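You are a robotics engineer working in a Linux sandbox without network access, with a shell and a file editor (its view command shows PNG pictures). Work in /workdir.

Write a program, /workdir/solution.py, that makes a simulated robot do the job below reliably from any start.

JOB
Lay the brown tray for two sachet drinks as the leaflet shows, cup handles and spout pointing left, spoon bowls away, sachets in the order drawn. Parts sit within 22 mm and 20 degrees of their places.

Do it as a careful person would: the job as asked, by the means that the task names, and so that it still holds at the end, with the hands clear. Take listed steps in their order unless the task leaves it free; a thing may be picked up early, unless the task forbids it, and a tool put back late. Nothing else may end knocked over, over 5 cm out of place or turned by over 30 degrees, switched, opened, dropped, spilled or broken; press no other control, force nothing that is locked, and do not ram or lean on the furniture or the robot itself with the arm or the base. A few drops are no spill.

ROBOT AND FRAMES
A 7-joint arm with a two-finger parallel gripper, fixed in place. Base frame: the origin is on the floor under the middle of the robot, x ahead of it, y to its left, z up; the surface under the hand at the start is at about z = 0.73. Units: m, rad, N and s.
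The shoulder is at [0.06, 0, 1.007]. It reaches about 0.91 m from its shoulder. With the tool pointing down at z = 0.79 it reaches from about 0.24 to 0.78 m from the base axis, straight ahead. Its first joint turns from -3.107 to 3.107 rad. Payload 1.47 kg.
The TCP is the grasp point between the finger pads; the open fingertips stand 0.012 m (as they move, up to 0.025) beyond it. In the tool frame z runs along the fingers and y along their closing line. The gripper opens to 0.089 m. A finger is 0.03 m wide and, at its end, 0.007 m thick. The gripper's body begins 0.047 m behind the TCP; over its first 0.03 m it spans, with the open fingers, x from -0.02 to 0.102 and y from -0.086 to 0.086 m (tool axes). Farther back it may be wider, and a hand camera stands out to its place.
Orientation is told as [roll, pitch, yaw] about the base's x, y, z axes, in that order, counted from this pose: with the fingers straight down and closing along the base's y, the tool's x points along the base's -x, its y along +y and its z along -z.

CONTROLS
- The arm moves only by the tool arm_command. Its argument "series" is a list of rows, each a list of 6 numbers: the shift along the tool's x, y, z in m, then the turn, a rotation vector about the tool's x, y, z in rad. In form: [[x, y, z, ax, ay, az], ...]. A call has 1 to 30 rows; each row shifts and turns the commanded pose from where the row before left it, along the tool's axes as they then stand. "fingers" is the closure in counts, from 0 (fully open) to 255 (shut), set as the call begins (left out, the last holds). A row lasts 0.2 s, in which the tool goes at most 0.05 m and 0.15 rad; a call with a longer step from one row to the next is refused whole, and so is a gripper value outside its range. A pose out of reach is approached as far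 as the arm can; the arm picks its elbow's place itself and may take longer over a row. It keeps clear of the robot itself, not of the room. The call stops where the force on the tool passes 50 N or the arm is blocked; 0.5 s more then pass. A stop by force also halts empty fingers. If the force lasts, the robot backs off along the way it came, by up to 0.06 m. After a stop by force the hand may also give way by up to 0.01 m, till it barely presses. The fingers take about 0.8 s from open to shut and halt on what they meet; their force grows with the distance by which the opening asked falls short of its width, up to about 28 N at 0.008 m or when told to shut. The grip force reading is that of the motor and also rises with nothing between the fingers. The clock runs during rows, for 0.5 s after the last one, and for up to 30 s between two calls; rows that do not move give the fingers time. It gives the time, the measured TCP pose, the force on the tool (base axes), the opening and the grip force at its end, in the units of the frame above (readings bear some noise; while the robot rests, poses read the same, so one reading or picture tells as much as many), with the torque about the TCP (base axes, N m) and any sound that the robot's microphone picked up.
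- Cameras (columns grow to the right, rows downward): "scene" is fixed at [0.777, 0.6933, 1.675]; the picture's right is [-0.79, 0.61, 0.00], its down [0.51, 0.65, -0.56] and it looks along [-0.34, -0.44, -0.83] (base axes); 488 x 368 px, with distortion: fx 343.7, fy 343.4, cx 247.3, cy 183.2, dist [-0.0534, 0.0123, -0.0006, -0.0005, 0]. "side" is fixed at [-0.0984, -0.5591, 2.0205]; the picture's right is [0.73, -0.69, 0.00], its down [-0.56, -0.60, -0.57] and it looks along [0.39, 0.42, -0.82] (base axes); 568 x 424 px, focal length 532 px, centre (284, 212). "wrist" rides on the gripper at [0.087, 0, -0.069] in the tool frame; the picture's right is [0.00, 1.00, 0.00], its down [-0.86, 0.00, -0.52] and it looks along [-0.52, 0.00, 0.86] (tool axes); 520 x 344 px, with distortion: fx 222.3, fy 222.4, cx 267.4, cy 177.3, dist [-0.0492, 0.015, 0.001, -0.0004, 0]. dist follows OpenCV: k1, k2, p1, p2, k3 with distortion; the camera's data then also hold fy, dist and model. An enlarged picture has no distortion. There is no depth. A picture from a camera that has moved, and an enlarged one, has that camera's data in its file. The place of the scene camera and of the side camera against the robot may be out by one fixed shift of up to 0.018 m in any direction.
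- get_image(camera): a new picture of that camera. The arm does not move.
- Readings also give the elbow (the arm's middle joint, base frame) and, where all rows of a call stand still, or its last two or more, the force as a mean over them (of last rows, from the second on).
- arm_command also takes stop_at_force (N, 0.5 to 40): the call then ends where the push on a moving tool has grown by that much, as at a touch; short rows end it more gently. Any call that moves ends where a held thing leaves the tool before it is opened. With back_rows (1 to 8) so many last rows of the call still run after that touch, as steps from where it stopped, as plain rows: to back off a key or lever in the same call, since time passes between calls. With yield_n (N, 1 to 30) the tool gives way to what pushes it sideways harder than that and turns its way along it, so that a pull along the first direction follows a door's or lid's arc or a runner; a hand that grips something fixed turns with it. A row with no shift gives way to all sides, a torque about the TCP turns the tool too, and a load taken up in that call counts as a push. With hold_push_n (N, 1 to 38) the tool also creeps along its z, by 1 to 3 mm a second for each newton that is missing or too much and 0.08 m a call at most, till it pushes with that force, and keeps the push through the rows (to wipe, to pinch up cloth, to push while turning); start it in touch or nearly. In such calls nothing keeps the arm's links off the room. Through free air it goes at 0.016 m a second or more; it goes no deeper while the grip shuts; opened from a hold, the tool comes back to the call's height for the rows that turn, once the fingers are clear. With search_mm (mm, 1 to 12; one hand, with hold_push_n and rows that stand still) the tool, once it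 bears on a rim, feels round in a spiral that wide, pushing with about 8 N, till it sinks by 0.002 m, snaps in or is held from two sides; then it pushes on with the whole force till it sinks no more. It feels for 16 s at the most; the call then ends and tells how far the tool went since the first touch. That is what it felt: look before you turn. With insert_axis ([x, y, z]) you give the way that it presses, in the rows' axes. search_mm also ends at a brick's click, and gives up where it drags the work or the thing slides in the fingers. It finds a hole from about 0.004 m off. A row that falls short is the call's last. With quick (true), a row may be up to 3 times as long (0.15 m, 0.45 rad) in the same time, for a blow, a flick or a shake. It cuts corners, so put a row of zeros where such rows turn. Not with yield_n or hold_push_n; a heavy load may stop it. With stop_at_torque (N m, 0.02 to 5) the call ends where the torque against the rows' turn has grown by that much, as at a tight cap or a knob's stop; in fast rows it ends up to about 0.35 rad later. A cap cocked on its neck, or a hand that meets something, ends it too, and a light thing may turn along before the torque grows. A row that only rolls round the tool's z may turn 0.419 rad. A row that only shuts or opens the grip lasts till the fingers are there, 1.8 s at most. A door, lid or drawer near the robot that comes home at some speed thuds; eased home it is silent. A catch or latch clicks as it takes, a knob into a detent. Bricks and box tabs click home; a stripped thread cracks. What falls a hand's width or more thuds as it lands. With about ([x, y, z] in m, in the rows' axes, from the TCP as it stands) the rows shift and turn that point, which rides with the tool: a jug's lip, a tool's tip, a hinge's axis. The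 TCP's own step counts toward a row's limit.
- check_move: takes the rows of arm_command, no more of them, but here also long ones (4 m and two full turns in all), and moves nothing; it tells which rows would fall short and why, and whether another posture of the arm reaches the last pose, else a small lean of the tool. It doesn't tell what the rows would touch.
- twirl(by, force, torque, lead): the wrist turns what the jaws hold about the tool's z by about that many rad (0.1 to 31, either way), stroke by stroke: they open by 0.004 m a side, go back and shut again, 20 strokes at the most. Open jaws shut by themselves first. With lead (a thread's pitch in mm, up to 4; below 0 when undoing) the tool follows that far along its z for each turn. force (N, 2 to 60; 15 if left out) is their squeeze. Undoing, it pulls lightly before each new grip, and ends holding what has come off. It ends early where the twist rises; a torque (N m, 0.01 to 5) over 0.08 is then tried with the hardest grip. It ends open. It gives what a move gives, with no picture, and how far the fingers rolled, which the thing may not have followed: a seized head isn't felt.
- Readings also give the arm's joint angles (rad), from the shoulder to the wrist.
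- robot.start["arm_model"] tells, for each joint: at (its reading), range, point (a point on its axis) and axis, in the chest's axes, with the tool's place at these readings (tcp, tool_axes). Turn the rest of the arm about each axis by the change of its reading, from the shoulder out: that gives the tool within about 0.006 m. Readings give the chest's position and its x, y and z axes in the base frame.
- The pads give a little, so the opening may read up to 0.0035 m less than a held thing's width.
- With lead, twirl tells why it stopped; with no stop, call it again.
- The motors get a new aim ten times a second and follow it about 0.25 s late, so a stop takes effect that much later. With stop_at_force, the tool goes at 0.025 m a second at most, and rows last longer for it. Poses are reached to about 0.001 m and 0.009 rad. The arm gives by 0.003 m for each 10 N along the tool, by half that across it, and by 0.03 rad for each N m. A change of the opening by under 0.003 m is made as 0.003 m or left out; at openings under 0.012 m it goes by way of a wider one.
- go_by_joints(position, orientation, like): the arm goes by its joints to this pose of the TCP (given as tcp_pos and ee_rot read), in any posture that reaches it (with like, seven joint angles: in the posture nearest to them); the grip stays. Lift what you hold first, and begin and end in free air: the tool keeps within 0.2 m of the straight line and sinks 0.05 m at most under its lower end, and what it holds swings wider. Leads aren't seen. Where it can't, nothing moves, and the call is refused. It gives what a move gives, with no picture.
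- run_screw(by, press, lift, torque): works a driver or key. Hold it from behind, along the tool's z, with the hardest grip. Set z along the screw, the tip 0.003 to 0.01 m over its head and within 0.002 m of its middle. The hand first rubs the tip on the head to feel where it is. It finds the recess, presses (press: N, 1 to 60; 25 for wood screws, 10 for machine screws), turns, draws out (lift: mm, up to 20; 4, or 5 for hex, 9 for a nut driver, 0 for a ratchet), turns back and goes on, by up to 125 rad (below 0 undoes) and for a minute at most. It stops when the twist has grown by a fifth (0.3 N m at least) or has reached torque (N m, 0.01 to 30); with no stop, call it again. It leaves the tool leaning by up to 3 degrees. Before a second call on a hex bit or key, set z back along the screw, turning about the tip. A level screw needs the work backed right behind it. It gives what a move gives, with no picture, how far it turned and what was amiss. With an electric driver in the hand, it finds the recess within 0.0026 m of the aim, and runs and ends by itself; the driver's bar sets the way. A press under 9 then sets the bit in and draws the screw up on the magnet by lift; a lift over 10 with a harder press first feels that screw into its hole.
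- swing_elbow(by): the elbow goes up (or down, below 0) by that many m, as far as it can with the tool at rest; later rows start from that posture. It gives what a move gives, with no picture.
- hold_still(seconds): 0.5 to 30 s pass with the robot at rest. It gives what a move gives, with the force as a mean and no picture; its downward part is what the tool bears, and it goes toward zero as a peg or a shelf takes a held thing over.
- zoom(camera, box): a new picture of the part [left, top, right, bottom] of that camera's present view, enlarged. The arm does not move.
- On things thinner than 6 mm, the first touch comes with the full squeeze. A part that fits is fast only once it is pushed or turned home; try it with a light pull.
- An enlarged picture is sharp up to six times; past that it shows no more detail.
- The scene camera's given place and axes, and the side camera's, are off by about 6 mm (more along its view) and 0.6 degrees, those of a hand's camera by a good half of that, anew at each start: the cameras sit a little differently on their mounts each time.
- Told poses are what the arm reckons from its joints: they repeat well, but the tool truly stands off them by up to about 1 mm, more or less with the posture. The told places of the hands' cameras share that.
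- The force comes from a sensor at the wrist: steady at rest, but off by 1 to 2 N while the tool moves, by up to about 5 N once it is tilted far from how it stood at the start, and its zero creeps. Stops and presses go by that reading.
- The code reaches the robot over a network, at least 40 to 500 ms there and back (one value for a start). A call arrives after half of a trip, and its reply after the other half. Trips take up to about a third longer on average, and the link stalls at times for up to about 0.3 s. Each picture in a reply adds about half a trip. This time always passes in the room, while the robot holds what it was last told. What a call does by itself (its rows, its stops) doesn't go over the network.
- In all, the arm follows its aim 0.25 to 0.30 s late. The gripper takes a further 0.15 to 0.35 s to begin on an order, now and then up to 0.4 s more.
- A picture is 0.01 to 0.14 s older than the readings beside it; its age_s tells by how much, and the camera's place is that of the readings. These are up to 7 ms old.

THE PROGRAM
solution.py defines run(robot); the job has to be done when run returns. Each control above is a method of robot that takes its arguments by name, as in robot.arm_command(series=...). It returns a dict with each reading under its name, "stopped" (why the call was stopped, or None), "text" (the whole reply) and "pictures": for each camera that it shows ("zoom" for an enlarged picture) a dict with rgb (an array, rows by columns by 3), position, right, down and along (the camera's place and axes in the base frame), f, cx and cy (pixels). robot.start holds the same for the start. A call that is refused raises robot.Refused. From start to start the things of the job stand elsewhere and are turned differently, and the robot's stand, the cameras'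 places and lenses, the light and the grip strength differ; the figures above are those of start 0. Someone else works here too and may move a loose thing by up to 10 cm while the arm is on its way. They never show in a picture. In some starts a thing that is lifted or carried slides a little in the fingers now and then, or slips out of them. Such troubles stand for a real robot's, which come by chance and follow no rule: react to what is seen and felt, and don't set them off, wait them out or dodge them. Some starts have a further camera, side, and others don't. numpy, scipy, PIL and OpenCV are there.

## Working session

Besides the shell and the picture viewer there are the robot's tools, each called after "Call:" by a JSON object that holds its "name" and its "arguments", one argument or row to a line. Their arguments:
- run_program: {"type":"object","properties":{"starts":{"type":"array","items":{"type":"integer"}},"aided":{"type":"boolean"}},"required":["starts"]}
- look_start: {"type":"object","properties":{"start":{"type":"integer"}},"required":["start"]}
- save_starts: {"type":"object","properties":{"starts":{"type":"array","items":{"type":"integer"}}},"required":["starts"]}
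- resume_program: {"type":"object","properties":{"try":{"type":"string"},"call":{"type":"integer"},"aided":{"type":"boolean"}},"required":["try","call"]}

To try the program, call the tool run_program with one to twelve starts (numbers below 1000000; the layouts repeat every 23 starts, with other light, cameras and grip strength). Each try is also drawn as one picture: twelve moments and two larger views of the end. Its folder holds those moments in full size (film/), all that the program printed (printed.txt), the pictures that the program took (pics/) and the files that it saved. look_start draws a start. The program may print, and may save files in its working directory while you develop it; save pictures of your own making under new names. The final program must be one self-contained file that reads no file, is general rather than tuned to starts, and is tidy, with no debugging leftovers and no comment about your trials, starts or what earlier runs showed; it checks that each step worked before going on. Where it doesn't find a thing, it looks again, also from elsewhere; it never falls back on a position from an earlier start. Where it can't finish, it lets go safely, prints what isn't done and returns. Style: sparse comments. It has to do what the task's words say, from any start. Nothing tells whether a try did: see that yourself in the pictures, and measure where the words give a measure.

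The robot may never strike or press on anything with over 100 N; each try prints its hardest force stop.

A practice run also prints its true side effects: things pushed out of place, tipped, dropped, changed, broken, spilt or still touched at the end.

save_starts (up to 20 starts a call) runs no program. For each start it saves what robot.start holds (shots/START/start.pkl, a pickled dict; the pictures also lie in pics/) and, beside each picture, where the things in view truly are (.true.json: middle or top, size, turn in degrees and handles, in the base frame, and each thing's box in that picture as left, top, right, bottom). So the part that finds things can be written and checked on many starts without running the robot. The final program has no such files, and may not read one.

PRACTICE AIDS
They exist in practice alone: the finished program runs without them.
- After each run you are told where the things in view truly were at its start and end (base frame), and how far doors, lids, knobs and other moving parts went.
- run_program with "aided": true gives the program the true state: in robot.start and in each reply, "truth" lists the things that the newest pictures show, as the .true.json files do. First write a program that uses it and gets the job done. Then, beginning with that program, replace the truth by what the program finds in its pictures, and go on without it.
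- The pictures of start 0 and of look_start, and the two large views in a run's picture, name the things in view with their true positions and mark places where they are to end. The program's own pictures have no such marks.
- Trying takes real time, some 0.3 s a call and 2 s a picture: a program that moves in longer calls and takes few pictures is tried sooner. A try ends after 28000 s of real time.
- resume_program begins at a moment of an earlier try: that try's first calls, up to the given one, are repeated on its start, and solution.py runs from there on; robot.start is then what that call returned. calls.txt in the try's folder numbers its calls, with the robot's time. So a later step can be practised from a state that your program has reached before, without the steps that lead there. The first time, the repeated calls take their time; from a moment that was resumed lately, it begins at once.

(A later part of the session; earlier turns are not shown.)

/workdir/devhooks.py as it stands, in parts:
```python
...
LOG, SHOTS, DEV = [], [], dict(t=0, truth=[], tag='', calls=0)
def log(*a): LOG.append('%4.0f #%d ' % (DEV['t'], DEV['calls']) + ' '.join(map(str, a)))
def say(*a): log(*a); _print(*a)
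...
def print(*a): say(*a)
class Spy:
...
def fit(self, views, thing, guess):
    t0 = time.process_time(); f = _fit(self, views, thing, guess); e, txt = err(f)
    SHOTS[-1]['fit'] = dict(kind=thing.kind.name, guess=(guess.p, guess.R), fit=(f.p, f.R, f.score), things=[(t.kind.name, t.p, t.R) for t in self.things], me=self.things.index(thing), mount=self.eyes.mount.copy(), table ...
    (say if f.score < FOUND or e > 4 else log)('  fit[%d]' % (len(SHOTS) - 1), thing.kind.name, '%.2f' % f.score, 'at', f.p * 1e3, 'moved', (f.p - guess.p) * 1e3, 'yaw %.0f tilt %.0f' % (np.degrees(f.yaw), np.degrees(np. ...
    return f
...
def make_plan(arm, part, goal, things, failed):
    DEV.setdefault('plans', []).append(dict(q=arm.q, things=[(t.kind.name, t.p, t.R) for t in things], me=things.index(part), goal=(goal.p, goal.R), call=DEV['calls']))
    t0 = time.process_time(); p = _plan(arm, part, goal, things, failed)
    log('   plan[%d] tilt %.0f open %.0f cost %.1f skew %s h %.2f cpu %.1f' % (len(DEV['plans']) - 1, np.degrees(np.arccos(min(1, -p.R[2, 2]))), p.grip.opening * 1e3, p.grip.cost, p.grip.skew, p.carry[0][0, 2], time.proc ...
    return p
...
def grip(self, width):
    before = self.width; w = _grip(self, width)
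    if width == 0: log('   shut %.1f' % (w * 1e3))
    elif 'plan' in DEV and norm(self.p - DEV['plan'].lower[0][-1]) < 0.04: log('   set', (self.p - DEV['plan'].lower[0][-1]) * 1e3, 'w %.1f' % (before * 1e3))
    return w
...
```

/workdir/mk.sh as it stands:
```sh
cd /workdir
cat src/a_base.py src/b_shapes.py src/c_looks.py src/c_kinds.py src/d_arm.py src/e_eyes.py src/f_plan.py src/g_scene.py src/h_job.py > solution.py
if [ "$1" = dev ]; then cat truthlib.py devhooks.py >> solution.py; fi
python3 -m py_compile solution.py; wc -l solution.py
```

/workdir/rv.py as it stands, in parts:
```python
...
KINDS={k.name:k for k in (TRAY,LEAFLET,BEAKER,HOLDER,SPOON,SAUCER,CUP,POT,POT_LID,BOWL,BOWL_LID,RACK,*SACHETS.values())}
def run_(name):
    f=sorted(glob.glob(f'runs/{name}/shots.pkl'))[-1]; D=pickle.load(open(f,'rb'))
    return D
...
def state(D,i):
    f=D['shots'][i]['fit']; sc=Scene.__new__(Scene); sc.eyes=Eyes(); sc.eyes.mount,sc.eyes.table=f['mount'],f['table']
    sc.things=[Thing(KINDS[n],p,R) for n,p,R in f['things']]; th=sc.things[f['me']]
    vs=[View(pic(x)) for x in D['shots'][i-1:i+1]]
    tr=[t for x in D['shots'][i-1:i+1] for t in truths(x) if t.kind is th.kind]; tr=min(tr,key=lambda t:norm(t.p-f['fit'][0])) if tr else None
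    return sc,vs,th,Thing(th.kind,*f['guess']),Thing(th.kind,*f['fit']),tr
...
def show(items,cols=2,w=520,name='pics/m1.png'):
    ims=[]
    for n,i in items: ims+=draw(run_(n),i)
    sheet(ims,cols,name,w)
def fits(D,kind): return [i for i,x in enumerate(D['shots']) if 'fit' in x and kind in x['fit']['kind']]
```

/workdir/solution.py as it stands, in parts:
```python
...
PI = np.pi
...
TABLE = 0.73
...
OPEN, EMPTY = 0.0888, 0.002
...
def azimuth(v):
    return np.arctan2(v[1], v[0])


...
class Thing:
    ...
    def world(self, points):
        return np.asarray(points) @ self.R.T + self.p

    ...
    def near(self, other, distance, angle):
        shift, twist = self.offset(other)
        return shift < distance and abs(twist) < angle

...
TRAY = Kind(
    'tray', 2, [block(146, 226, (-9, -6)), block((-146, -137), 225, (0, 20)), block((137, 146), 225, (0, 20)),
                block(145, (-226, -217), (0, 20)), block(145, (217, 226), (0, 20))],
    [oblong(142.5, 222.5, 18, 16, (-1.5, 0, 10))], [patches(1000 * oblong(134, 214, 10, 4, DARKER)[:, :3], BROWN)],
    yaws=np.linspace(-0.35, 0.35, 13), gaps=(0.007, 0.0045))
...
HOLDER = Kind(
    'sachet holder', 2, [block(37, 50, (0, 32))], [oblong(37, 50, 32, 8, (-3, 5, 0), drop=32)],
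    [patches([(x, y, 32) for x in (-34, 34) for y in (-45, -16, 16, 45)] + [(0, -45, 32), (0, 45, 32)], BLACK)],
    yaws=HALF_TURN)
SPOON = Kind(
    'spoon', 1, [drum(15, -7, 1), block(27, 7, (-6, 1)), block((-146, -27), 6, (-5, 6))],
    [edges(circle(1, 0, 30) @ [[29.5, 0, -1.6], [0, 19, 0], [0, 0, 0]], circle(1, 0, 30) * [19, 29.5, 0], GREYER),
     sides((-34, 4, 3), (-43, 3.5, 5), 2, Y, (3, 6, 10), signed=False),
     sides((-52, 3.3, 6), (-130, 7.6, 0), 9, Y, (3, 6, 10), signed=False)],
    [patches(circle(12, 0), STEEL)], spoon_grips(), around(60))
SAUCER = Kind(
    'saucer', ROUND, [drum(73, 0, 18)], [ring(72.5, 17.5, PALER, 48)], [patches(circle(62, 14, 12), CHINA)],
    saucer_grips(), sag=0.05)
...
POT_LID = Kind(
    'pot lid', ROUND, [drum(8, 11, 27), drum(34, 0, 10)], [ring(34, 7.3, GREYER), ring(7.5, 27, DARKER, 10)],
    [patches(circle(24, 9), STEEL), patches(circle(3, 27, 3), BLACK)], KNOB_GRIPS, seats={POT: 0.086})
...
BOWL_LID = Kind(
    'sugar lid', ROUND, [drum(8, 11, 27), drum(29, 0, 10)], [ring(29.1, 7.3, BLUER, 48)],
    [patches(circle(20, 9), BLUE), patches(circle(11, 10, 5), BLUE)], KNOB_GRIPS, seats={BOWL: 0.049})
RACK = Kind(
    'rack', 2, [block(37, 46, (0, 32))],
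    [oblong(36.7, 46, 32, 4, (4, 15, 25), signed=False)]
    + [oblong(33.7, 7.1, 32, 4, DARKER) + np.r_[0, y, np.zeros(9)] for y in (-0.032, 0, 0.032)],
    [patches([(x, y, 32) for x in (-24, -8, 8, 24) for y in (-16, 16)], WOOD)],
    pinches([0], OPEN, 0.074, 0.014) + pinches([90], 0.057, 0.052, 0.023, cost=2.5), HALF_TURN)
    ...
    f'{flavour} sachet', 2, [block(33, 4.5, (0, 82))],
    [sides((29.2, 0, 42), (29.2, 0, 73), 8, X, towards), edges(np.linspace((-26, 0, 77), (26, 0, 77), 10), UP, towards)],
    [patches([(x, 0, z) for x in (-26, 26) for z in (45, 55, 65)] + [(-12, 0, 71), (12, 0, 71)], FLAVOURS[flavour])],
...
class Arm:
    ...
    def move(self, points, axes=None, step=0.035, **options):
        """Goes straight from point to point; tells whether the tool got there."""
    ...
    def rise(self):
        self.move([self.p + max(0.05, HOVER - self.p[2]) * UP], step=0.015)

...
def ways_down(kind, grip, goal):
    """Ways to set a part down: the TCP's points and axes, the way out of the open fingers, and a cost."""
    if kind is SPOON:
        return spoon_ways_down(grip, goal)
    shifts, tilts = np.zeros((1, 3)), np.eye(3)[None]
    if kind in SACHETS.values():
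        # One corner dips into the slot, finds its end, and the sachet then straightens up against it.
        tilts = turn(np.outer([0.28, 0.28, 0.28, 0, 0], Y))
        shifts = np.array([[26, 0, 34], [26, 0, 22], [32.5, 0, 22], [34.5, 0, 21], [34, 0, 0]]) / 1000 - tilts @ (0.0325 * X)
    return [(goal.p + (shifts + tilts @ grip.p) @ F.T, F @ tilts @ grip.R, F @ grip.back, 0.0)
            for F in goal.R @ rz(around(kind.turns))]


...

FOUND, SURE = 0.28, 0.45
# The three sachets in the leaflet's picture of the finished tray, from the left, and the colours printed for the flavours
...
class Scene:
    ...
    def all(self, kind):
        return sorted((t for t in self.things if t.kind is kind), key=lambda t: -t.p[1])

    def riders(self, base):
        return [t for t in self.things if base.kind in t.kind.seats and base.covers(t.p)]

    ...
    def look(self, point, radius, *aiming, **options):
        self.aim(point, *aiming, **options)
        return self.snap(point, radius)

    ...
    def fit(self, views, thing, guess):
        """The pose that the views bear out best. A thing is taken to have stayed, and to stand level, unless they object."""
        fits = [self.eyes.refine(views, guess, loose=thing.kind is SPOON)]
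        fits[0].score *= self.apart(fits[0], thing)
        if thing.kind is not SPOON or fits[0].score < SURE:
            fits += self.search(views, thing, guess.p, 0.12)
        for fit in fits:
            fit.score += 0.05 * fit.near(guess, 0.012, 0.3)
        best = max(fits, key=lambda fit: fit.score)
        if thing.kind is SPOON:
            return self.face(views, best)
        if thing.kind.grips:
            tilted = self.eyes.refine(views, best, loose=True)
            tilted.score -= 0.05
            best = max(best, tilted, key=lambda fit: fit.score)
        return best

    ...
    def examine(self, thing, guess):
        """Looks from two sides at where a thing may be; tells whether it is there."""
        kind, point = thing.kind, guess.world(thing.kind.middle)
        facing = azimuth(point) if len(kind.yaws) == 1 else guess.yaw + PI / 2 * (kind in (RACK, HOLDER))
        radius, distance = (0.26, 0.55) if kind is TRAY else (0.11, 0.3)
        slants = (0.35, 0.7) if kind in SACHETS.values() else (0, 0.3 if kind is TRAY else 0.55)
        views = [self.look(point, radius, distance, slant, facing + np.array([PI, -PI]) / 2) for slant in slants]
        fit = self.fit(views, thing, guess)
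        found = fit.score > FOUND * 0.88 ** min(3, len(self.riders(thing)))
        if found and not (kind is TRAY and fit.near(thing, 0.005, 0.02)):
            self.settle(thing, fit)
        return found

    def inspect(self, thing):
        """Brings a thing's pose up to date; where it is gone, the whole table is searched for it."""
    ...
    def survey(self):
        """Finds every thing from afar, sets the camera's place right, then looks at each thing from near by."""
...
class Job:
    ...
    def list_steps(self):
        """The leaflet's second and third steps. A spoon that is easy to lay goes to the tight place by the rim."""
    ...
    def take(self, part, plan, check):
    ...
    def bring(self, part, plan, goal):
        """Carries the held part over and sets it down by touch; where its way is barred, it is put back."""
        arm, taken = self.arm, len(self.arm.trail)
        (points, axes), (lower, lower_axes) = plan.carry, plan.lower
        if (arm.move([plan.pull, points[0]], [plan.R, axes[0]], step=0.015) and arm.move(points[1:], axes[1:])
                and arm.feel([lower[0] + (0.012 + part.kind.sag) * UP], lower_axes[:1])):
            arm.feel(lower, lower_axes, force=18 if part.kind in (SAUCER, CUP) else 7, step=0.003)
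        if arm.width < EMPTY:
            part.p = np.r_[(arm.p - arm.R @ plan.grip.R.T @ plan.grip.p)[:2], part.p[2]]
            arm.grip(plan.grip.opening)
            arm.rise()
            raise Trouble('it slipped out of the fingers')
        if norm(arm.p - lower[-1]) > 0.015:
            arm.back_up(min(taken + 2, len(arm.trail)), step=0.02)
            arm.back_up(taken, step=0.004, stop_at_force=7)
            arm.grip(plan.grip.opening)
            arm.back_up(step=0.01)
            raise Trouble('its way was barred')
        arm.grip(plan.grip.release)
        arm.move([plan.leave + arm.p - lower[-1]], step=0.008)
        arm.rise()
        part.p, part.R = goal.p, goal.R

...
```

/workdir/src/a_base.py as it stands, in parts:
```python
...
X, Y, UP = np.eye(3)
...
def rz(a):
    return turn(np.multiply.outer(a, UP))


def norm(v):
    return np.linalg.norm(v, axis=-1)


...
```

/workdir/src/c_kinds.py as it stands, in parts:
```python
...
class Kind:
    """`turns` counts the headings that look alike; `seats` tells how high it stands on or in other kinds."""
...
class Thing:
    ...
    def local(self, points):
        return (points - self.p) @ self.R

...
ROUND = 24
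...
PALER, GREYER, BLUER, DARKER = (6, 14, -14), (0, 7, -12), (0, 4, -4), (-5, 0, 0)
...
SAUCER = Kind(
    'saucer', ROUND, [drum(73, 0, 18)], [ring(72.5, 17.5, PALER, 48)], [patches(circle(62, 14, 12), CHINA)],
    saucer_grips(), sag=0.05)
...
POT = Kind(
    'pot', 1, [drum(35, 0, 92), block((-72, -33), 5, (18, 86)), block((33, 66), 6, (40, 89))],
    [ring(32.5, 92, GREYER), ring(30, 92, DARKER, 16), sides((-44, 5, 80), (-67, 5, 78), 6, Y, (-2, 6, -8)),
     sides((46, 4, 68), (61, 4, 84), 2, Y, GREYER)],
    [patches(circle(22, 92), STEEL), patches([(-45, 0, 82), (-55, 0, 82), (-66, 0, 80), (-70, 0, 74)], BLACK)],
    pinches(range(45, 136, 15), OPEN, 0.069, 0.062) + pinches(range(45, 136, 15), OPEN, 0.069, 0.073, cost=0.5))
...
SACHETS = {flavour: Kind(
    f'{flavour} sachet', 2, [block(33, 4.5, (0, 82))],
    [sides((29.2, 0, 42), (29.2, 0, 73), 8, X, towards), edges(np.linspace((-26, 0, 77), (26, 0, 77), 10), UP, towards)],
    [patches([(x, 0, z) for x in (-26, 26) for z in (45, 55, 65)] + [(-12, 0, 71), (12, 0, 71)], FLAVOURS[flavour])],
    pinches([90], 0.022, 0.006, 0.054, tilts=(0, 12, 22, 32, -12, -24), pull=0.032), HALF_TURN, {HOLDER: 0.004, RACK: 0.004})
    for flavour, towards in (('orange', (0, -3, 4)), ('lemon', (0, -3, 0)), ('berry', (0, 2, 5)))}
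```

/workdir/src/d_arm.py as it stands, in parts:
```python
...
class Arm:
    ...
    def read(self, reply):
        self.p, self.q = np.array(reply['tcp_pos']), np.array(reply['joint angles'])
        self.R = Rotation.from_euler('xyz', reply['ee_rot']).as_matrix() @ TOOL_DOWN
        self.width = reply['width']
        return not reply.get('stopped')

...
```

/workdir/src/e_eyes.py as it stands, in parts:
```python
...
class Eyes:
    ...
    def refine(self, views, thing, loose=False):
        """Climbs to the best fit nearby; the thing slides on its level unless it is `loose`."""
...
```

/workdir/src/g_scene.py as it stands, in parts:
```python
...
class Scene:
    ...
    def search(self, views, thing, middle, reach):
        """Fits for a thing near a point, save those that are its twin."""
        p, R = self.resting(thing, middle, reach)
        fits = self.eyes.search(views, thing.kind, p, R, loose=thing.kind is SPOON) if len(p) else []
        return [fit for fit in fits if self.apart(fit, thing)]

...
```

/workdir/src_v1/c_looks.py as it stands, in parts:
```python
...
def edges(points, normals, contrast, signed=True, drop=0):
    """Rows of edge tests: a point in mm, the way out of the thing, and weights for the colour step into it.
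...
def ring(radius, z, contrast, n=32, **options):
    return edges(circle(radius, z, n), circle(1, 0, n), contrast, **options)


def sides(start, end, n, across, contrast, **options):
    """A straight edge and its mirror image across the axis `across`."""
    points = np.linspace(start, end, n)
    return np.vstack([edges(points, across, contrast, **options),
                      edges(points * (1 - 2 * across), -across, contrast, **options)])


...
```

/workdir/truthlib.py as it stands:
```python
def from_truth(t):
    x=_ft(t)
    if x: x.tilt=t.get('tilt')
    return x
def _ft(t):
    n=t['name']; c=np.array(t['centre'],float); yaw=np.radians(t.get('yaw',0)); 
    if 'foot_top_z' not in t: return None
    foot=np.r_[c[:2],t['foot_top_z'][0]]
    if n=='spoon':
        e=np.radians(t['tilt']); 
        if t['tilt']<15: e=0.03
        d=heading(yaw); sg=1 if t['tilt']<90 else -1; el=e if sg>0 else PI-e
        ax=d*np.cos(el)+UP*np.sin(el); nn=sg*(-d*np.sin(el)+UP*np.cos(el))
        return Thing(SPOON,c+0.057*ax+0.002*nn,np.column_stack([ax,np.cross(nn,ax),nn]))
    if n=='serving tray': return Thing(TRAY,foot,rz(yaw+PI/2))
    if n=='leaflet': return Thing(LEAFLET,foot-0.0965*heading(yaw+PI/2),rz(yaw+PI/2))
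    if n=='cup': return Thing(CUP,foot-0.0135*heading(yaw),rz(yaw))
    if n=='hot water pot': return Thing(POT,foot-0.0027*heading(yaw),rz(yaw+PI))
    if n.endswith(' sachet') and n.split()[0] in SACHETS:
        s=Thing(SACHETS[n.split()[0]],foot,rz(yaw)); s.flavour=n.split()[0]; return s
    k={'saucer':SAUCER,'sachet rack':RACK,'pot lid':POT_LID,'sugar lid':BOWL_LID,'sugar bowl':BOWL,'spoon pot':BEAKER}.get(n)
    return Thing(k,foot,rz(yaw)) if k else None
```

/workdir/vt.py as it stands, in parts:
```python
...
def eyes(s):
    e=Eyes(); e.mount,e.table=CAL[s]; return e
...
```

```bash
cd /workdir; grep -A14 'LAY lemon' runs/019_start201/log.txt | head -24 | sed -e 's/  */ /g' | cut -c1-150; echo; grep -A9 'LAY rack' runs/019_start210/log.txt | head -20| sed -e 's/  */ /g' | cut -c1-150
cat > st.py <<'E'
import glob,re,collections,sys
import numpy as np
D=collections.defaultdict(list)
for f in sorted(glob.glob(f'runs/{sys.argv[1]}*/log.txt')):
    cur=''
    for l in open(f):
        m=re.search(r'LAY (.*)',l)
        if m: cur=m[1].replace('left ','').replace('right ','') if 'sachet' not in m[1] else 'sachet'
        m=re.search(r' set \[(.*?)\] w ([\d.]+)',l)
        if m: D[cur].append(float(m[1].split()[2]))
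for k in D: print(k,np.round(sorted(D[k])[::-1][:8],1),'med',np.median(D[k]))
E
python3 st.py 019
python3 - <<'E'
exec(open('rv.py').read())
G={}
for n in sorted(glob.glob('runs/019*'))[:8]:
    D=run_(n[5:])
    for i in fits(D,''):
        if D['shots'][i]['fit']['kind'] in('tray','spoon','spoon beaker','sachet holder') or i<15: continue
        sc,vs,th,g,f,tr=state(D,i)
        if tr is None: continue
        a=sc.eyes.refine(vs,Thing(th.kind,tr.p,rz(f.yaw))); b=sc.eyes.refine(vs,a,loose=True)
        G.setdefault(th.kind.name,[]).append((a.score,b.score-a.score,norm((a.p-tr.p)[:2])*1e3,(b.p-a.p)[2]*1e3,np.degrees(np.arccos(min(1,b.R[2,2])))))
for k,a in G.items():
    a=np.array(a); print('%-14s'%k,'score min %.2f med %.2f'%(a[:,0].min(),np.median(a[:,0])),'gain med %.2f max %.2f'%(np.median(a[:,1]),a[:,1].max()),'err med %.1f max %.1f'%(np.median(a[:,2]),a[:,2].max()),'dz %.1f..%.1f'%(a[:,3].min(),a[:,3].max()),'tilt max %.0f'%a[:,4].max())
E
```

```text
 672 #403 LAY lemon sachet
 676 #407 fit[137] rack 0.70 at [559.1 238.9 735. ] moved [-0.4 -0.2 0. ] yaw 0 tilt 0 err [2.1 0.9 0. ] yaw 0 truetilt 0 cpu 1.0
 683 #411 fit[139] lemon sachet 0.63 at [ 632.1 -223.6 734. ] moved [0.5 0.6 0. ] yaw 89 tilt 0 err [0.1 1.4 0. ] yaw -1 truetilt 2 cpu 0.5
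 683 #411 plan[12] tilt 0 open 22 cost 0.0 skew 0.0 h 0.90 cpu 0.1
 692 #415 shut 6.7
 705 #419 stopped stopped in row 21: the force on the tool changed by as much as was asked; the commanded po w 6.7
 722 #422 stopped stopped in row 24: the force on the tool changed by as much as was asked; the commanded po w 6.7
 726 #424 lemon sachet: its way was barred
 726 #424 LAY lemon sachet
 730 #428 fit[141] rack 0.70 at [560.7 238. 735. ] moved [ 1.6 -0.9 0. ] yaw -0 tilt 0 err [ 1.7 -0. 0. ] yaw -0 truetilt 0 cpu 0.9
 736 #432 fit[143] lemon sachet 0.56 at [ 634. -224.7 734. ] moved [ 1.9 -1.1 0. ] yaw 89 tilt 0 err [2. 0.3 0. ] yaw -1 truetilt 0 cpu 0.5
 736 #432 plan[13] tilt 0 open 22 cost 0.0 skew 0.0 h 0.90 cpu 0.1
 748 #436 shut 6.7
 764 #441 set [-0.3 -0.2 1.2] w 6.7
 769 #447 fit[145] lemon sachet 0.51 at [561.3 238. 739. ] moved [ 0.6 -0. 0. ] yaw -2 tilt 0 err [1.3 1. 0. ] yaw -2 truetilt 1 cpu 0.4
 769 #447 end lemon sachet [ 0.6 -0. 0. ] yaw -2 tilt 0 True
 769 #447 LAY berry sachet
 774 #451 fit[147] rack 0.50 at [562.1 239.3 735. ] moved [1.4 1.3 0. ] yaw 0 tilt 0 err [2.1 1.3 0. ] yaw 0 truetilt 0 cpu 0.7
 780 #455 fit[149] berry sachet 0.65 at [ 663.9 -224.4 734. ] moved [-0.4 0.3 0. ] yaw 89 tilt 0 err [-0.1 0.6 0. ] yaw -1 truetilt 2 cpu 0.4
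 780 #455 plan[14] tilt 0 open 22 cost 0.0 skew 0.0 h 0.90 cpu 0.1
 790 #459 shut 6.7
 810 #465 set [ 0.1 -0.8 -0.3] w 6.7
 815 #471 fit[151] berry sachet 0.58 at [562.2 207.2 739. ] moved [-0.1 -0.1 0. ] yaw -0 tilt 0 err [1.2 0.2 0. ] yaw -0 truetilt 0 cpu 0.3

 369 #210 LAY rack
 373 #214 fit[82] tray 0.57 at [469.3 -7.9 730. ] moved [-1.3 0. 0. ] yaw 0 tilt 0 err [-0.7 2.1 0. ] yaw 0 truetilt 0 cpu 0.3
 377 #218 fit[84] rack 0.69 at [ 816.9 -325.4 730. ] moved [0.2 0.2 0. ] yaw 76 tilt 0 err [-0.1 -0.4 0. ] yaw 0 truetilt 0 cpu 1.1
 377 #218 plan[4] tilt 32 open 89 cost 0.6 skew 0.0 h 0.88 cpu 0.3
 390 #223 shut 74.0
 393 #224 stopped stopped in row 8: the held thing left the tool; the commanded pose is now the measured one w 6.8
 396 #226 stopped stopped in row 4: the force on the tool changed by as much as was asked; the commanded pos w 0.0
 401 #228 rack: its way was barred
 401 #228 LAY rack
 409 #234 fit[87] tray 0.71 at [470.4 -8.1 730. ] moved [-0.1 -0.1 0. ] yaw 0 tilt 0 err [0.4 1.9 0. ] yaw 0 truetilt 0 cpu 0.4
 414 #238 fit[89] rack 0.70 at [ 814.7 -329.9 730. ] moved [-2.1 -4.5 0. ] yaw 87 tilt 0 err [-0.3 -0.9 0. ] yaw -0 truetilt 0 cpu 1.1
 414 #238 plan[5] tilt 32 open 89 cost 0.6 skew 0.0 h 0.88 cpu 0.2
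 428 #243 shut 74.0
 446 #248 stopped stopped in row 4: the force on the tool changed by as much as was asked; the commanded pos w 74.0
 448 #249 set [-0.2 -0.2 4.2] w 74.0
 455 #255 fit[92] rack 0.77 at [555.4 133. 735. ] moved [-0.6 -2.5 0. ] yaw 0 tilt 0 err [-0.6 -0. 0. ] yaw 0 truetilt 0 cpu 1.0
 455 #255 end rack [-0.6 -2.5 0. ] yaw 0 tilt 0 True
 455 #255 LAY pot
saucer [2.9 2.6 2.3 2.1 2.  2.  1.9 1.9] med 1.6
spoon [1.  0.9 0.8 0.8 0.7 0.7 0.7 0.6] med 0.35
rack [12.1  6.7  4.2  4.1  4.   2.7  0.7  0.7] med 1.7000000000000002
pot [6.1 5.3 1.9 0.8 0.5 0.3 0.2 0.1] med 0.25
sugar bowl [ 0.8  0.7  0.5  0.4  0.3  0.1 -0.  -0. ] med 0.05
cup [7.5 5.2 5.  4.6 3.8 3.8 3.6 3.6] med 3.3
sugar lid [1.1 0.7 0.6 0.6 0.4 0.2 0.1 0.1] med 0.15000000000000002
pot lid [0.8 0.7 0.6 0.5 0.5 0.4 0.4 0.3] med 0.4
sachet [10.   6.8  6.8  4.7  3.4  2.8  2.7  2.7] med 0.55
cup            score min 0.57 med 0.69 gain med 0.00 max 0.02 err med 0.9 max 2.6 dz -1.3..1.1 tilt max 3
saucer         score min 0.47 med 0.71 gain med 0.08 max 0.22 err med 1.0 max 2.4 dz 1.0..8.2 tilt max 9
pot lid        score min 0.48 med 0.61 gain med 0.01 max 0.04 err med 1.0 max 2.9 dz -1.3..3.0 tilt max 4
sugar lid      score min 0.51 med 0.60 gain med 0.01 max 0.03 err med 0.9 max 1.9 dz -2.1..3.6 tilt max 12
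pot            score min 0.22 med 0.49 gain med 0.03 max 0.07 err med 2.2 max 3.9 dz -2.4..9.5 tilt max 9
rack           score min 0.25 med 0.66 gain med 0.00 max 0.01 err med 1.0 max 2.4 dz -1.1..1.4 tilt max 1
sugar bowl     score min 0.21 med 0.42 gain med 0.01 max 0.02 err med 0.9 max 2.1 dz -2.6..3.9 tilt max 14
orange sachet  score min 0.46 med 0.59 gain med 0.02 max 0.11 err med 2.5 max 4.2 dz -4.1..3.3 tilt max 15
lemon sachet   score min 0.47 med 0.53 gain med 0.02 max 0.08 err med 2.1 max 4.4 dz -5.3..1.0 tilt max 11
berry sachet   score min 0.43 med 0.52 gain med 0.02 max 0.07 err med 1.8 max 3.5 dz -2.9..2.3 tilt max 13
```

```bash
cd /workdir; cat > t_tune.py <<'E'
exec(open('rv.py').read())
S={}
for n in sorted(glob.glob('runs/019*')):
    D=run_(n[5:])
    for i in fits(D,''):
        k=D['shots'][i]['fit']['kind']
        if k not in('saucer','pot','orange sachet','lemon sachet','berry sachet') or (i>150 and k=='pot'): continue
        if len(S.get(k,[]))>=40: continue
        sc,vs,th,g,f,tr=state(D,i)
        if tr is not None: S.setdefault(k,[]).append((sc.eyes,vs,tr))
def ev(name,edges,pat,turns):
    k=Kind('x',turns,KINDS[name].solids,edges,[pat]); a=[]
    for e,vs,tr in S[name]:
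        f=e.refine(vs,Thing(k,tr.p,tr.R)); a.append((f.score,*(tr.local(f.p)[:2]*1e3),norm(f.p-tr.p)*1e3))
    a=np.array(a); return 'score %.3f min %.2f'%(a[:,0].mean(),a[:,0].min())+' bias %s err %.1f max %.1f'%(a[:,1:3].mean(0),a[:,3].mean(),a[:,3].max())
if sys.argv[1]=='a':
  for r,z,drop in [(72.5,17.5,0),(73,17.5,0),(73.5,17.5,0),(74,17.5,0),(73,19,0),(73.5,16,0),(73.5,19,0),(73.5,18,2)]:
    print('saucer',r,z,drop,ev('saucer',[ring(r,z,PALER,48,drop=drop)],SAUCER.patches,ROUND))
  for x,z in [(29.2,77),(29.2,78.5),(29.2,75.5),(30,77),(28.4,77)]:
    for fl,t in (('orange', (0, -3, 4)),('berry',(0,2,5))):
      print(fl,x,z,ev(fl+' sachet',[sides((x, 0, 42), (x, 0, 73), 8, X, t), edges(np.linspace((-26, 0, z), (26, 0, z), 10), UP, t)],SACHETS[fl].patches,2))
else:
  rest=[sides((-44, 5, 80), (-67, 5, 78), 6, Y, (-2, 6, -8)),sides((46, 4, 68), (61, 4, 84), 2, Y, GREYER)]
  for r,r2,z,w in [(32.5,30,92,GREYER),(33,30,92,GREYER),(32,30,92,GREYER),(32.5,29,92,GREYER),(32.5,31,92,GREYER),(32.5,30,94,GREYER),(32.5,30,90,GREYER),(33,30,92,(2,7,-12))]:
    print('pot',r,r2,z,w,ev('pot',[ring(r,z,w),ring(r2,z,DARKER,16)]+rest,POT.patches,1))
  D=run_('019_start207'); show([('019_start207',96),('019_start207',fits(D,'pot')[-6])],4,390)
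E
(OMP_NUM_THREADS=1 python3 t_tune.py b > o1.txt 2>&1 &) ; OMP_NUM_THREADS=1 python3 t_tune.py a; sleep 5; cat o1.txt
```

```text
saucer 72.5 17.5 0 score 0.712 min 0.48 bias [-0.1  -0.23] err 1.1 max 2.5
saucer 73 17.5 0 score 0.783 min 0.58 bias [-0.08 -0.16] err 1.0 max 2.6
saucer 73.5 17.5 0 score 0.808 min 0.61 bias [-0.07 -0.11] err 1.0 max 2.5
saucer 74 17.5 0 score 0.803 min 0.62 bias [-0.07 -0.08] err 1.1 max 2.6
saucer 73 19 0 score 0.796 min 0.60 bias [-0.05 -0.27] err 1.3 max 2.6
saucer 73.5 16 0 score 0.788 min 0.59 bias [-0.09 -0.02] err 0.9 max 2.6
saucer 73.5 19 0 score 0.798 min 0.62 bias [-0.04 -0.21] err 1.2 max 2.8
saucer 73.5 18 2 score 0.810 min 0.62 bias [-0.07 -0.09] err 1.1 max 2.6
orange 29.2 77 score 0.589 min 0.46 bias [-0.04 -0.02] err 2.1 max 4.3
berry 29.2 77 score 0.516 min 0.43 bias [ 0.06 -0.8 ] err 1.9 max 3.5
orange 29.2 78.5 score 0.575 min 0.41 bias [-0.14 -0.67] err 2.6 max 4.7
berry 29.2 78.5 score 0.500 min 0.42 bias [ 0.07 -1.06] err 2.4 max 4.7
orange 29.2 75.5 score 0.602 min 0.46 bias [0.08 0.65] err 1.9 max 4.1
berry 29.2 75.5 score 0.529 min 0.44 bias [ 0.1  -0.44] err 1.4 max 2.5
orange 30 77 score 0.552 min 0.44 bias [0.01 0.19] err 1.9 max 4.1
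berry 30 77 score 0.475 min 0.39 bias [-0.03 -0.65] err 1.7 max 3.1
orange 28.4 77 score 0.584 min 0.43 bias [ 0.17 -0.18] err 2.3 max 4.5
berry 28.4 77 score 0.512 min 0.43 bias [ 0.23 -0.9 ] err 2.0 max 4.0
pot 32.5 30 92 (0, 7, -12) score 0.496 min 0.38 bias [ 1.63 -0.44] err 2.1 max 3.6
pot 33 30 92 (0, 7, -12) score 0.489 min 0.36 bias [ 1.6  -0.43] err 2.0 max 3.6
pot 32 30 92 (0, 7, -12) score 0.489 min 0.38 bias [ 1.65 -0.43] err 2.1 max 3.7
pot 32.5 29 92 (0, 7, -12) score 0.485 min 0.38 bias [ 1.79 -0.41] err 2.2 max 3.6
pot 32.5 31 92 (0, 7, -12) score 0.430 min 0.31 bias [ 1.54 -0.31] err 1.9 max 3.3
pot 32.5 30 94 (0, 7, -12) score 0.470 min 0.31 bias [ 1.8 -0.4] err 2.3 max 4.0
pot 32.5 30 90 (0, 7, -12) score 0.492 min 0.36 bias [ 1.48 -0.36] err 1.9 max 3.6
pot 33 30 92 (2, 7, -12) score 0.496 min 0.37 bias [ 1.59 -0.41] err 2.0 max 3.6
```

View /workdir/pics/m1.png

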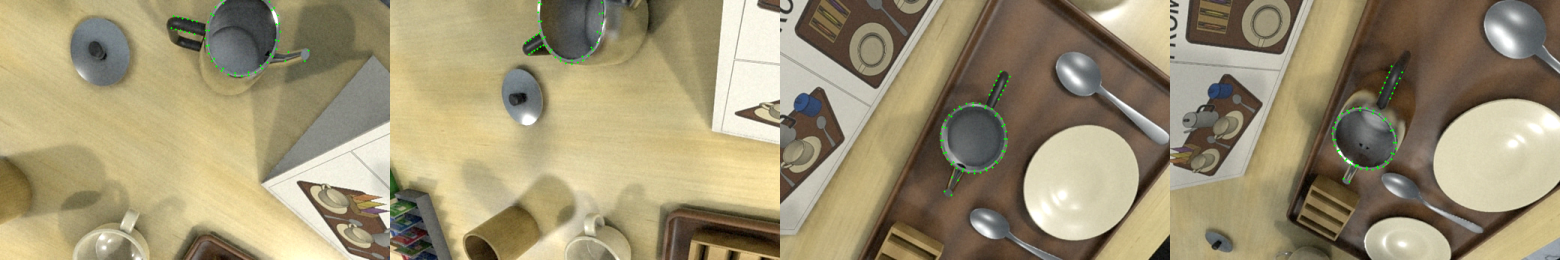

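```bash
cd /workdir; cat > ed.py <<'E'
def sub(f,a,b,n=1):
    f='src/'+f+'.py'; s=open(f).read(); assert a in s,(f,a); open(f,'w').write(s.replace(a,b,n))
E
python3 - <<'E'
from ed import sub
sub('c_kinds',"ring(72.5, 17.5, PALER, 48)","ring(73.6, 17.5, PALER, 48)")
sub('c_kinds',"sides((29.2, 0, 42), (29.2, 0, 73), 8, X, towards), edges(np.linspace((-26, 0, 77), (26, 0, 77), 10)","sides((29, 0, 42), (29, 0, 73), 8, X, towards), edges(np.linspace((-26, 0, 75.5), (26, 0, 75.5), 10)")
sub('g_scene',"tilted.score -= 0.05","tilted.score -= 0.05 if thing.kind in (POT_LID, BOWL_LID) else 0.15")
sub('g_scene','''        kind, point = thing.kind, guess.world(thing.kind.middle)
        facing = azimuth(point) if len(kind.yaws) == 1 else guess.yaw + PI / 2 * (kind in (RACK, HOLDER))
        radius, distance = (0.26, 0.55) if kind is TRAY else (0.11, 0.3)
        slants = (0.35, 0.7) if kind in SACHETS.values() else (0, 0.3 if kind is TRAY else 0.55)
        views = [self.look(point, radius, distance, slant, facing + np.array([PI, -PI]) / 2) for slant in slants]
        fit = self.fit(views, thing, guess)
        found = fit.score > FOUND * 0.88 ** min(3, len(self.riders(thing)))
''','''        kind = thing.kind
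        radius, distance = (0.26, 0.55) if kind is TRAY else (0.11, 0.3)
        slants = (0.35, 0.7) if kind in SACHETS.values() else (0, 0.3 if kind is TRAY else 0.55)
        for _ in range(3):
            point = guess.world(kind.middle)
            facing = azimuth(point) if len(kind.yaws) == 1 else guess.yaw + PI / 2 * (kind in (RACK, HOLDER))
            views = [self.look(point, radius, distance, slant, facing + np.array([PI, -PI]) / 2) for slant in slants]
            fit = self.fit(views, thing, guess)
            if fit.score < GLIMPSED or fit.near(guess, 0.05, 0.6):
                break
            guess = fit
        found = fit.score > (GLIMPSED if self.riders(thing) and fit.near(thing, 0.012, 0.3) else FOUND)
''')
sub('g_scene',"FOUND, SURE = 0.28, 0.45","GLIMPSED, FOUND, SURE = 0.18, 0.28, 0.45")
sub('h_job',"        if arm.width < EMPTY:\n","        if arm.width < max(EMPTY, plan.grip.width - 0.008):\n")
sub('f_plan',"[34.5, 0, 21], [34, 0, 0]]","[35.5, 0, 21], [34.3, 0, 0]]")
s=open('truthlib.py').read().replace('0.0027','0.0043'); open('truthlib.py','w').write(s)
s=open('devhooks.py').read()
s=s.replace("(say if f.score < FOUND or e > 4 else log)","(say if f.score < 0.2 or (e > 6 and len(SHOTS) > 8) else log)")
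open('devhooks.py','w').write(s)
E
cat > drop_test.py <<'E'


DROP = dict(done=0)
def run(robot):
    r = Spy(robot); job = Job(r); sc, arm = job.scene, job.arm
    try:
        sc.survey(); job.stages = job.list_steps(); tray = sc.all(TRAY)[0]
        todo = [(job.stages[1][4], (-0.06, -0.1), 0.4), (job.stages[1][5], (0.03, 0.0), 1.5), (job.stages[1][6], (-0.04, 0.13), 2.4), (job.stages[0][3], (0.0, 0.0), 0)]
        for step, xy, a in todo:
            part = step.part; sc.inspect(part)
            if part.kind is SPOON: goal = Thing(SPOON, tray.world([0.014, -0.176, 0.015]), tray.R)
            else: goal = Thing(part.kind, tray.world([*xy, 0.02]), rz(a))
            plan = make_plan(arm, part, goal, sc.things, []); job.take(part, plan, False); points, axes = plan.carry
            arm.move([plan.pull, points[0]], [plan.R, axes[0]], step=0.015); n = 11 if part.kind is SPOON else 21; arm.move(points[1:n], axes[1:n])
            arm.grip(0.06); r.hold_still(seconds=2); arm.rise(); part.p = np.r_[arm.p[:2], TABLE]
            for slant in (0, 0.5): sc.look(part.p, 0.12, 0.3, slant)
            say(step.name, [(t['centre'], t.get('tilt'), t.get('yaw'), t.get('size')) for t in SHOTS[-1]['truth'] if t['name'] == part.kind.name])
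    finally:
        open('log.txt', 'w').write('\n'.join(LOG) + '\n'); pickle.dump(dict(shots=SHOTS), open('shots.pkl', 'wb'))
E
sh mk.sh dev; cat drop_test.py >> solution.py
```

```text
1147 solution.py
```

Call:
{"name": "run_program", "arguments": {
  "starts": [201,204],
  "aided": true
}}

```text
start 201: the program ran to its end; ended at 286 s after 176 calls; force stops 0; side effects: none; picture: runs/020_start201/film.png
truly, at the start (base frame, m): serving tray middle [0.47, 0.09, 0.74], turned -90.0 degrees; saucer middle [0.349, 0.414, 0.739], turned -91.0 degrees; cup middle [0.555, 0.391, 0.76], turned -8.0 degrees; spoon middle [0.529, 0.535, 0.809], turned -127.0 degrees; saucer middle [0.322, -0.269, 0.739], turned 52.0 degrees; cup middle [0.508, -0.237, 0.76], turned 13.0 degrees; spoon middle [0.52, 0.554, 0.809], turned 170.0 degrees; sachet rack middle [0.596, -0.367, 0.746], turned -115.0 degrees; orange sachet middle [0.696, -0.225, 0.775], turned -90.0 degrees; lemon sachet middle [0.632, -0.225, 0.775], turned -90.0 degrees; berry sachet middle [0.664, -0.225, 0.775], turned -90.0 degrees; hot water pot middle [0.735, 0.421, 0.776], turned -79.0 degrees; pot lid middle [0.317, 0.591, 0.743], turned 83.0 degrees; sugar bowl middle [0.722, -0.37, 0.757], turned 130.0 degrees; sugar lid middle [0.394, -0.443, 0.743], turned -173.0 degrees; leaflet middle [0.795, 0.075, 0.863], turned -89.0 degrees
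truly, at the end (base frame, m): serving tray middle [0.47, 0.09, 0.74], turned -90.0 degrees; saucer middle [0.349, 0.414, 0.739], turned -91.0 degrees; cup middle [0.555, 0.391, 0.76], turned -8.0 degrees; spoon middle [0.529, 0.536, 0.809], turned -126.0 degrees; saucer middle [0.322, -0.269, 0.739], turned 52.0 degrees; cup middle [0.508, -0.237, 0.76], turned 13.0 degrees; spoon middle [0.519, 0.553, 0.809], turned 171.0 degrees; sachet rack middle [0.596, -0.367, 0.746], turned -115.0 degrees; orange sachet middle [0.407, 0.047, 0.74], turned 11.0 degrees; lemon sachet middle [0.456, 0.064, 0.743], turned -92.0 degrees; berry sachet middle [0.416, 0.18, 0.74], turned -43.0 degrees; hot water pot middle [0.735, 0.421, 0.776], turned -79.0 degrees; pot lid middle [0.317, 0.591, 0.743], turned 83.0 degrees; sugar bowl middle [0.722, -0.37, 0.757], turned 130.0 degrees; sugar lid middle [0.394, -0.443, 0.743], turned -173.0 degrees; spoon pot middle [0.537, 0.552, 0.78], turned -59.0 degrees
orange sachet [([0.408, 0.047, 0.74], 90, 11.0, [0.065, 0.009, 0.082])]
lemon sachet [([0.456, 0.064, 0.743], 81, -92.0, [0.065, 0.009, 0.082])]
berry sachet [([0.416, 0.18, 0.74], 90, -43.0, [0.065, 0.009, 0.082])]
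left spoon [([0.529, 0.536, 0.809], 50, -126.0, [0.176, 0.038, 0.014]), ([0.519, 0.553, 0.809], 122, 171.0, [0.176, 0.038, 0.014])]

start 204: the program ran to its end; ended at 336 s after 175 calls; force stops 0; side effects: none; picture: runs/020_start204/film.png
truly, at the start (base frame, m): serving tray middle [0.42, 0.04, 0.74], turned -90.0 degrees; saucer middle [0.302, 0.365, 0.739], turned -86.0 degrees; cup middle [0.487, 0.35, 0.76], turned -21.0 degrees; spoon middle [0.487, 0.493, 0.809], turned -168.0 degrees; saucer middle [0.281, -0.329, 0.739], turned -170.0 degrees; cup middle [0.453, -0.266, 0.76], turned 12.0 degrees; spoon middle [0.492, 0.513, 0.809], turned 130.0 degrees; sachet rack middle [0.531, -0.426, 0.746], turned -111.0 degrees; orange sachet middle [0.646, -0.275, 0.775], turned -90.0 degrees; lemon sachet middle [0.582, -0.275, 0.775], turned -90.0 degrees; berry sachet middle [0.614, -0.275, 0.775], turned -90.0 degrees; hot water pot middle [0.665, 0.379, 0.776], turned -66.0 degrees; pot lid middle [0.345, 0.514, 0.744], turned -76.0 degrees; sugar bowl middle [0.65, -0.429, 0.757], turned -173.0 degrees; sugar lid middle [0.366, -0.48, 0.743], turned 59.0 degrees; leaflet middle [0.739, 0.008, 0.863], turned -101.0 degrees
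truly, at the end (base frame, m): serving tray middle [0.42, 0.04, 0.74], turned -90.0 degrees; saucer middle [0.302, 0.365, 0.739], turned -86.0 degrees; cup middle [0.487, 0.35, 0.76], turned -22.0 degrees; spoon middle [0.499, 0.49, 0.809], turned -133.0 degrees; saucer middle [0.281, -0.329, 0.739], turned -170.0 degrees; cup middle [0.453, -0.266, 0.76], turned 12.0 degrees; spoon middle [0.473, 0.218, 0.742], turned 19.0 degrees; sachet rack middle [0.531, -0.426, 0.746], turned -111.0 degrees; orange sachet middle [0.391, -0.092, 0.74], turned 29.0 degrees; lemon sachet middle [0.407, 0.008, 0.74], turned -92.0 degrees; berry sachet middle [0.363, 0.129, 0.74], turned -43.0 degrees; hot water pot middle [0.665, 0.379, 0.776], turned -66.0 degrees; pot lid middle [0.345, 0.514, 0.744], turned -76.0 degrees; sugar bowl middle [0.65, -0.429, 0.757], turned -173.0 degrees; sugar lid middle [0.366, -0.48, 0.743], turned 59.0 degrees; spoon pot middle [0.507, 0.507, 0.78], turned -92.0 degrees
orange sachet [([0.391, -0.092, 0.74], 90, 29.0, [0.065, 0.009, 0.082])]
lemon sachet [([0.407, 0.008, 0.74], 90, -92.0, [0.065, 0.009, 0.082])]
berry sachet [([0.363, 0.129, 0.74], 90, -43.0, [0.065, 0.009, 0.082])]
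left spoon [([0.499, 0.49, 0.809], 49, -133.0, [0.176, 0.038, 0.014]), ([0.473, 0.218, 0.742], 7, 19.0, [0.176, 0.038, 0.014])]
```

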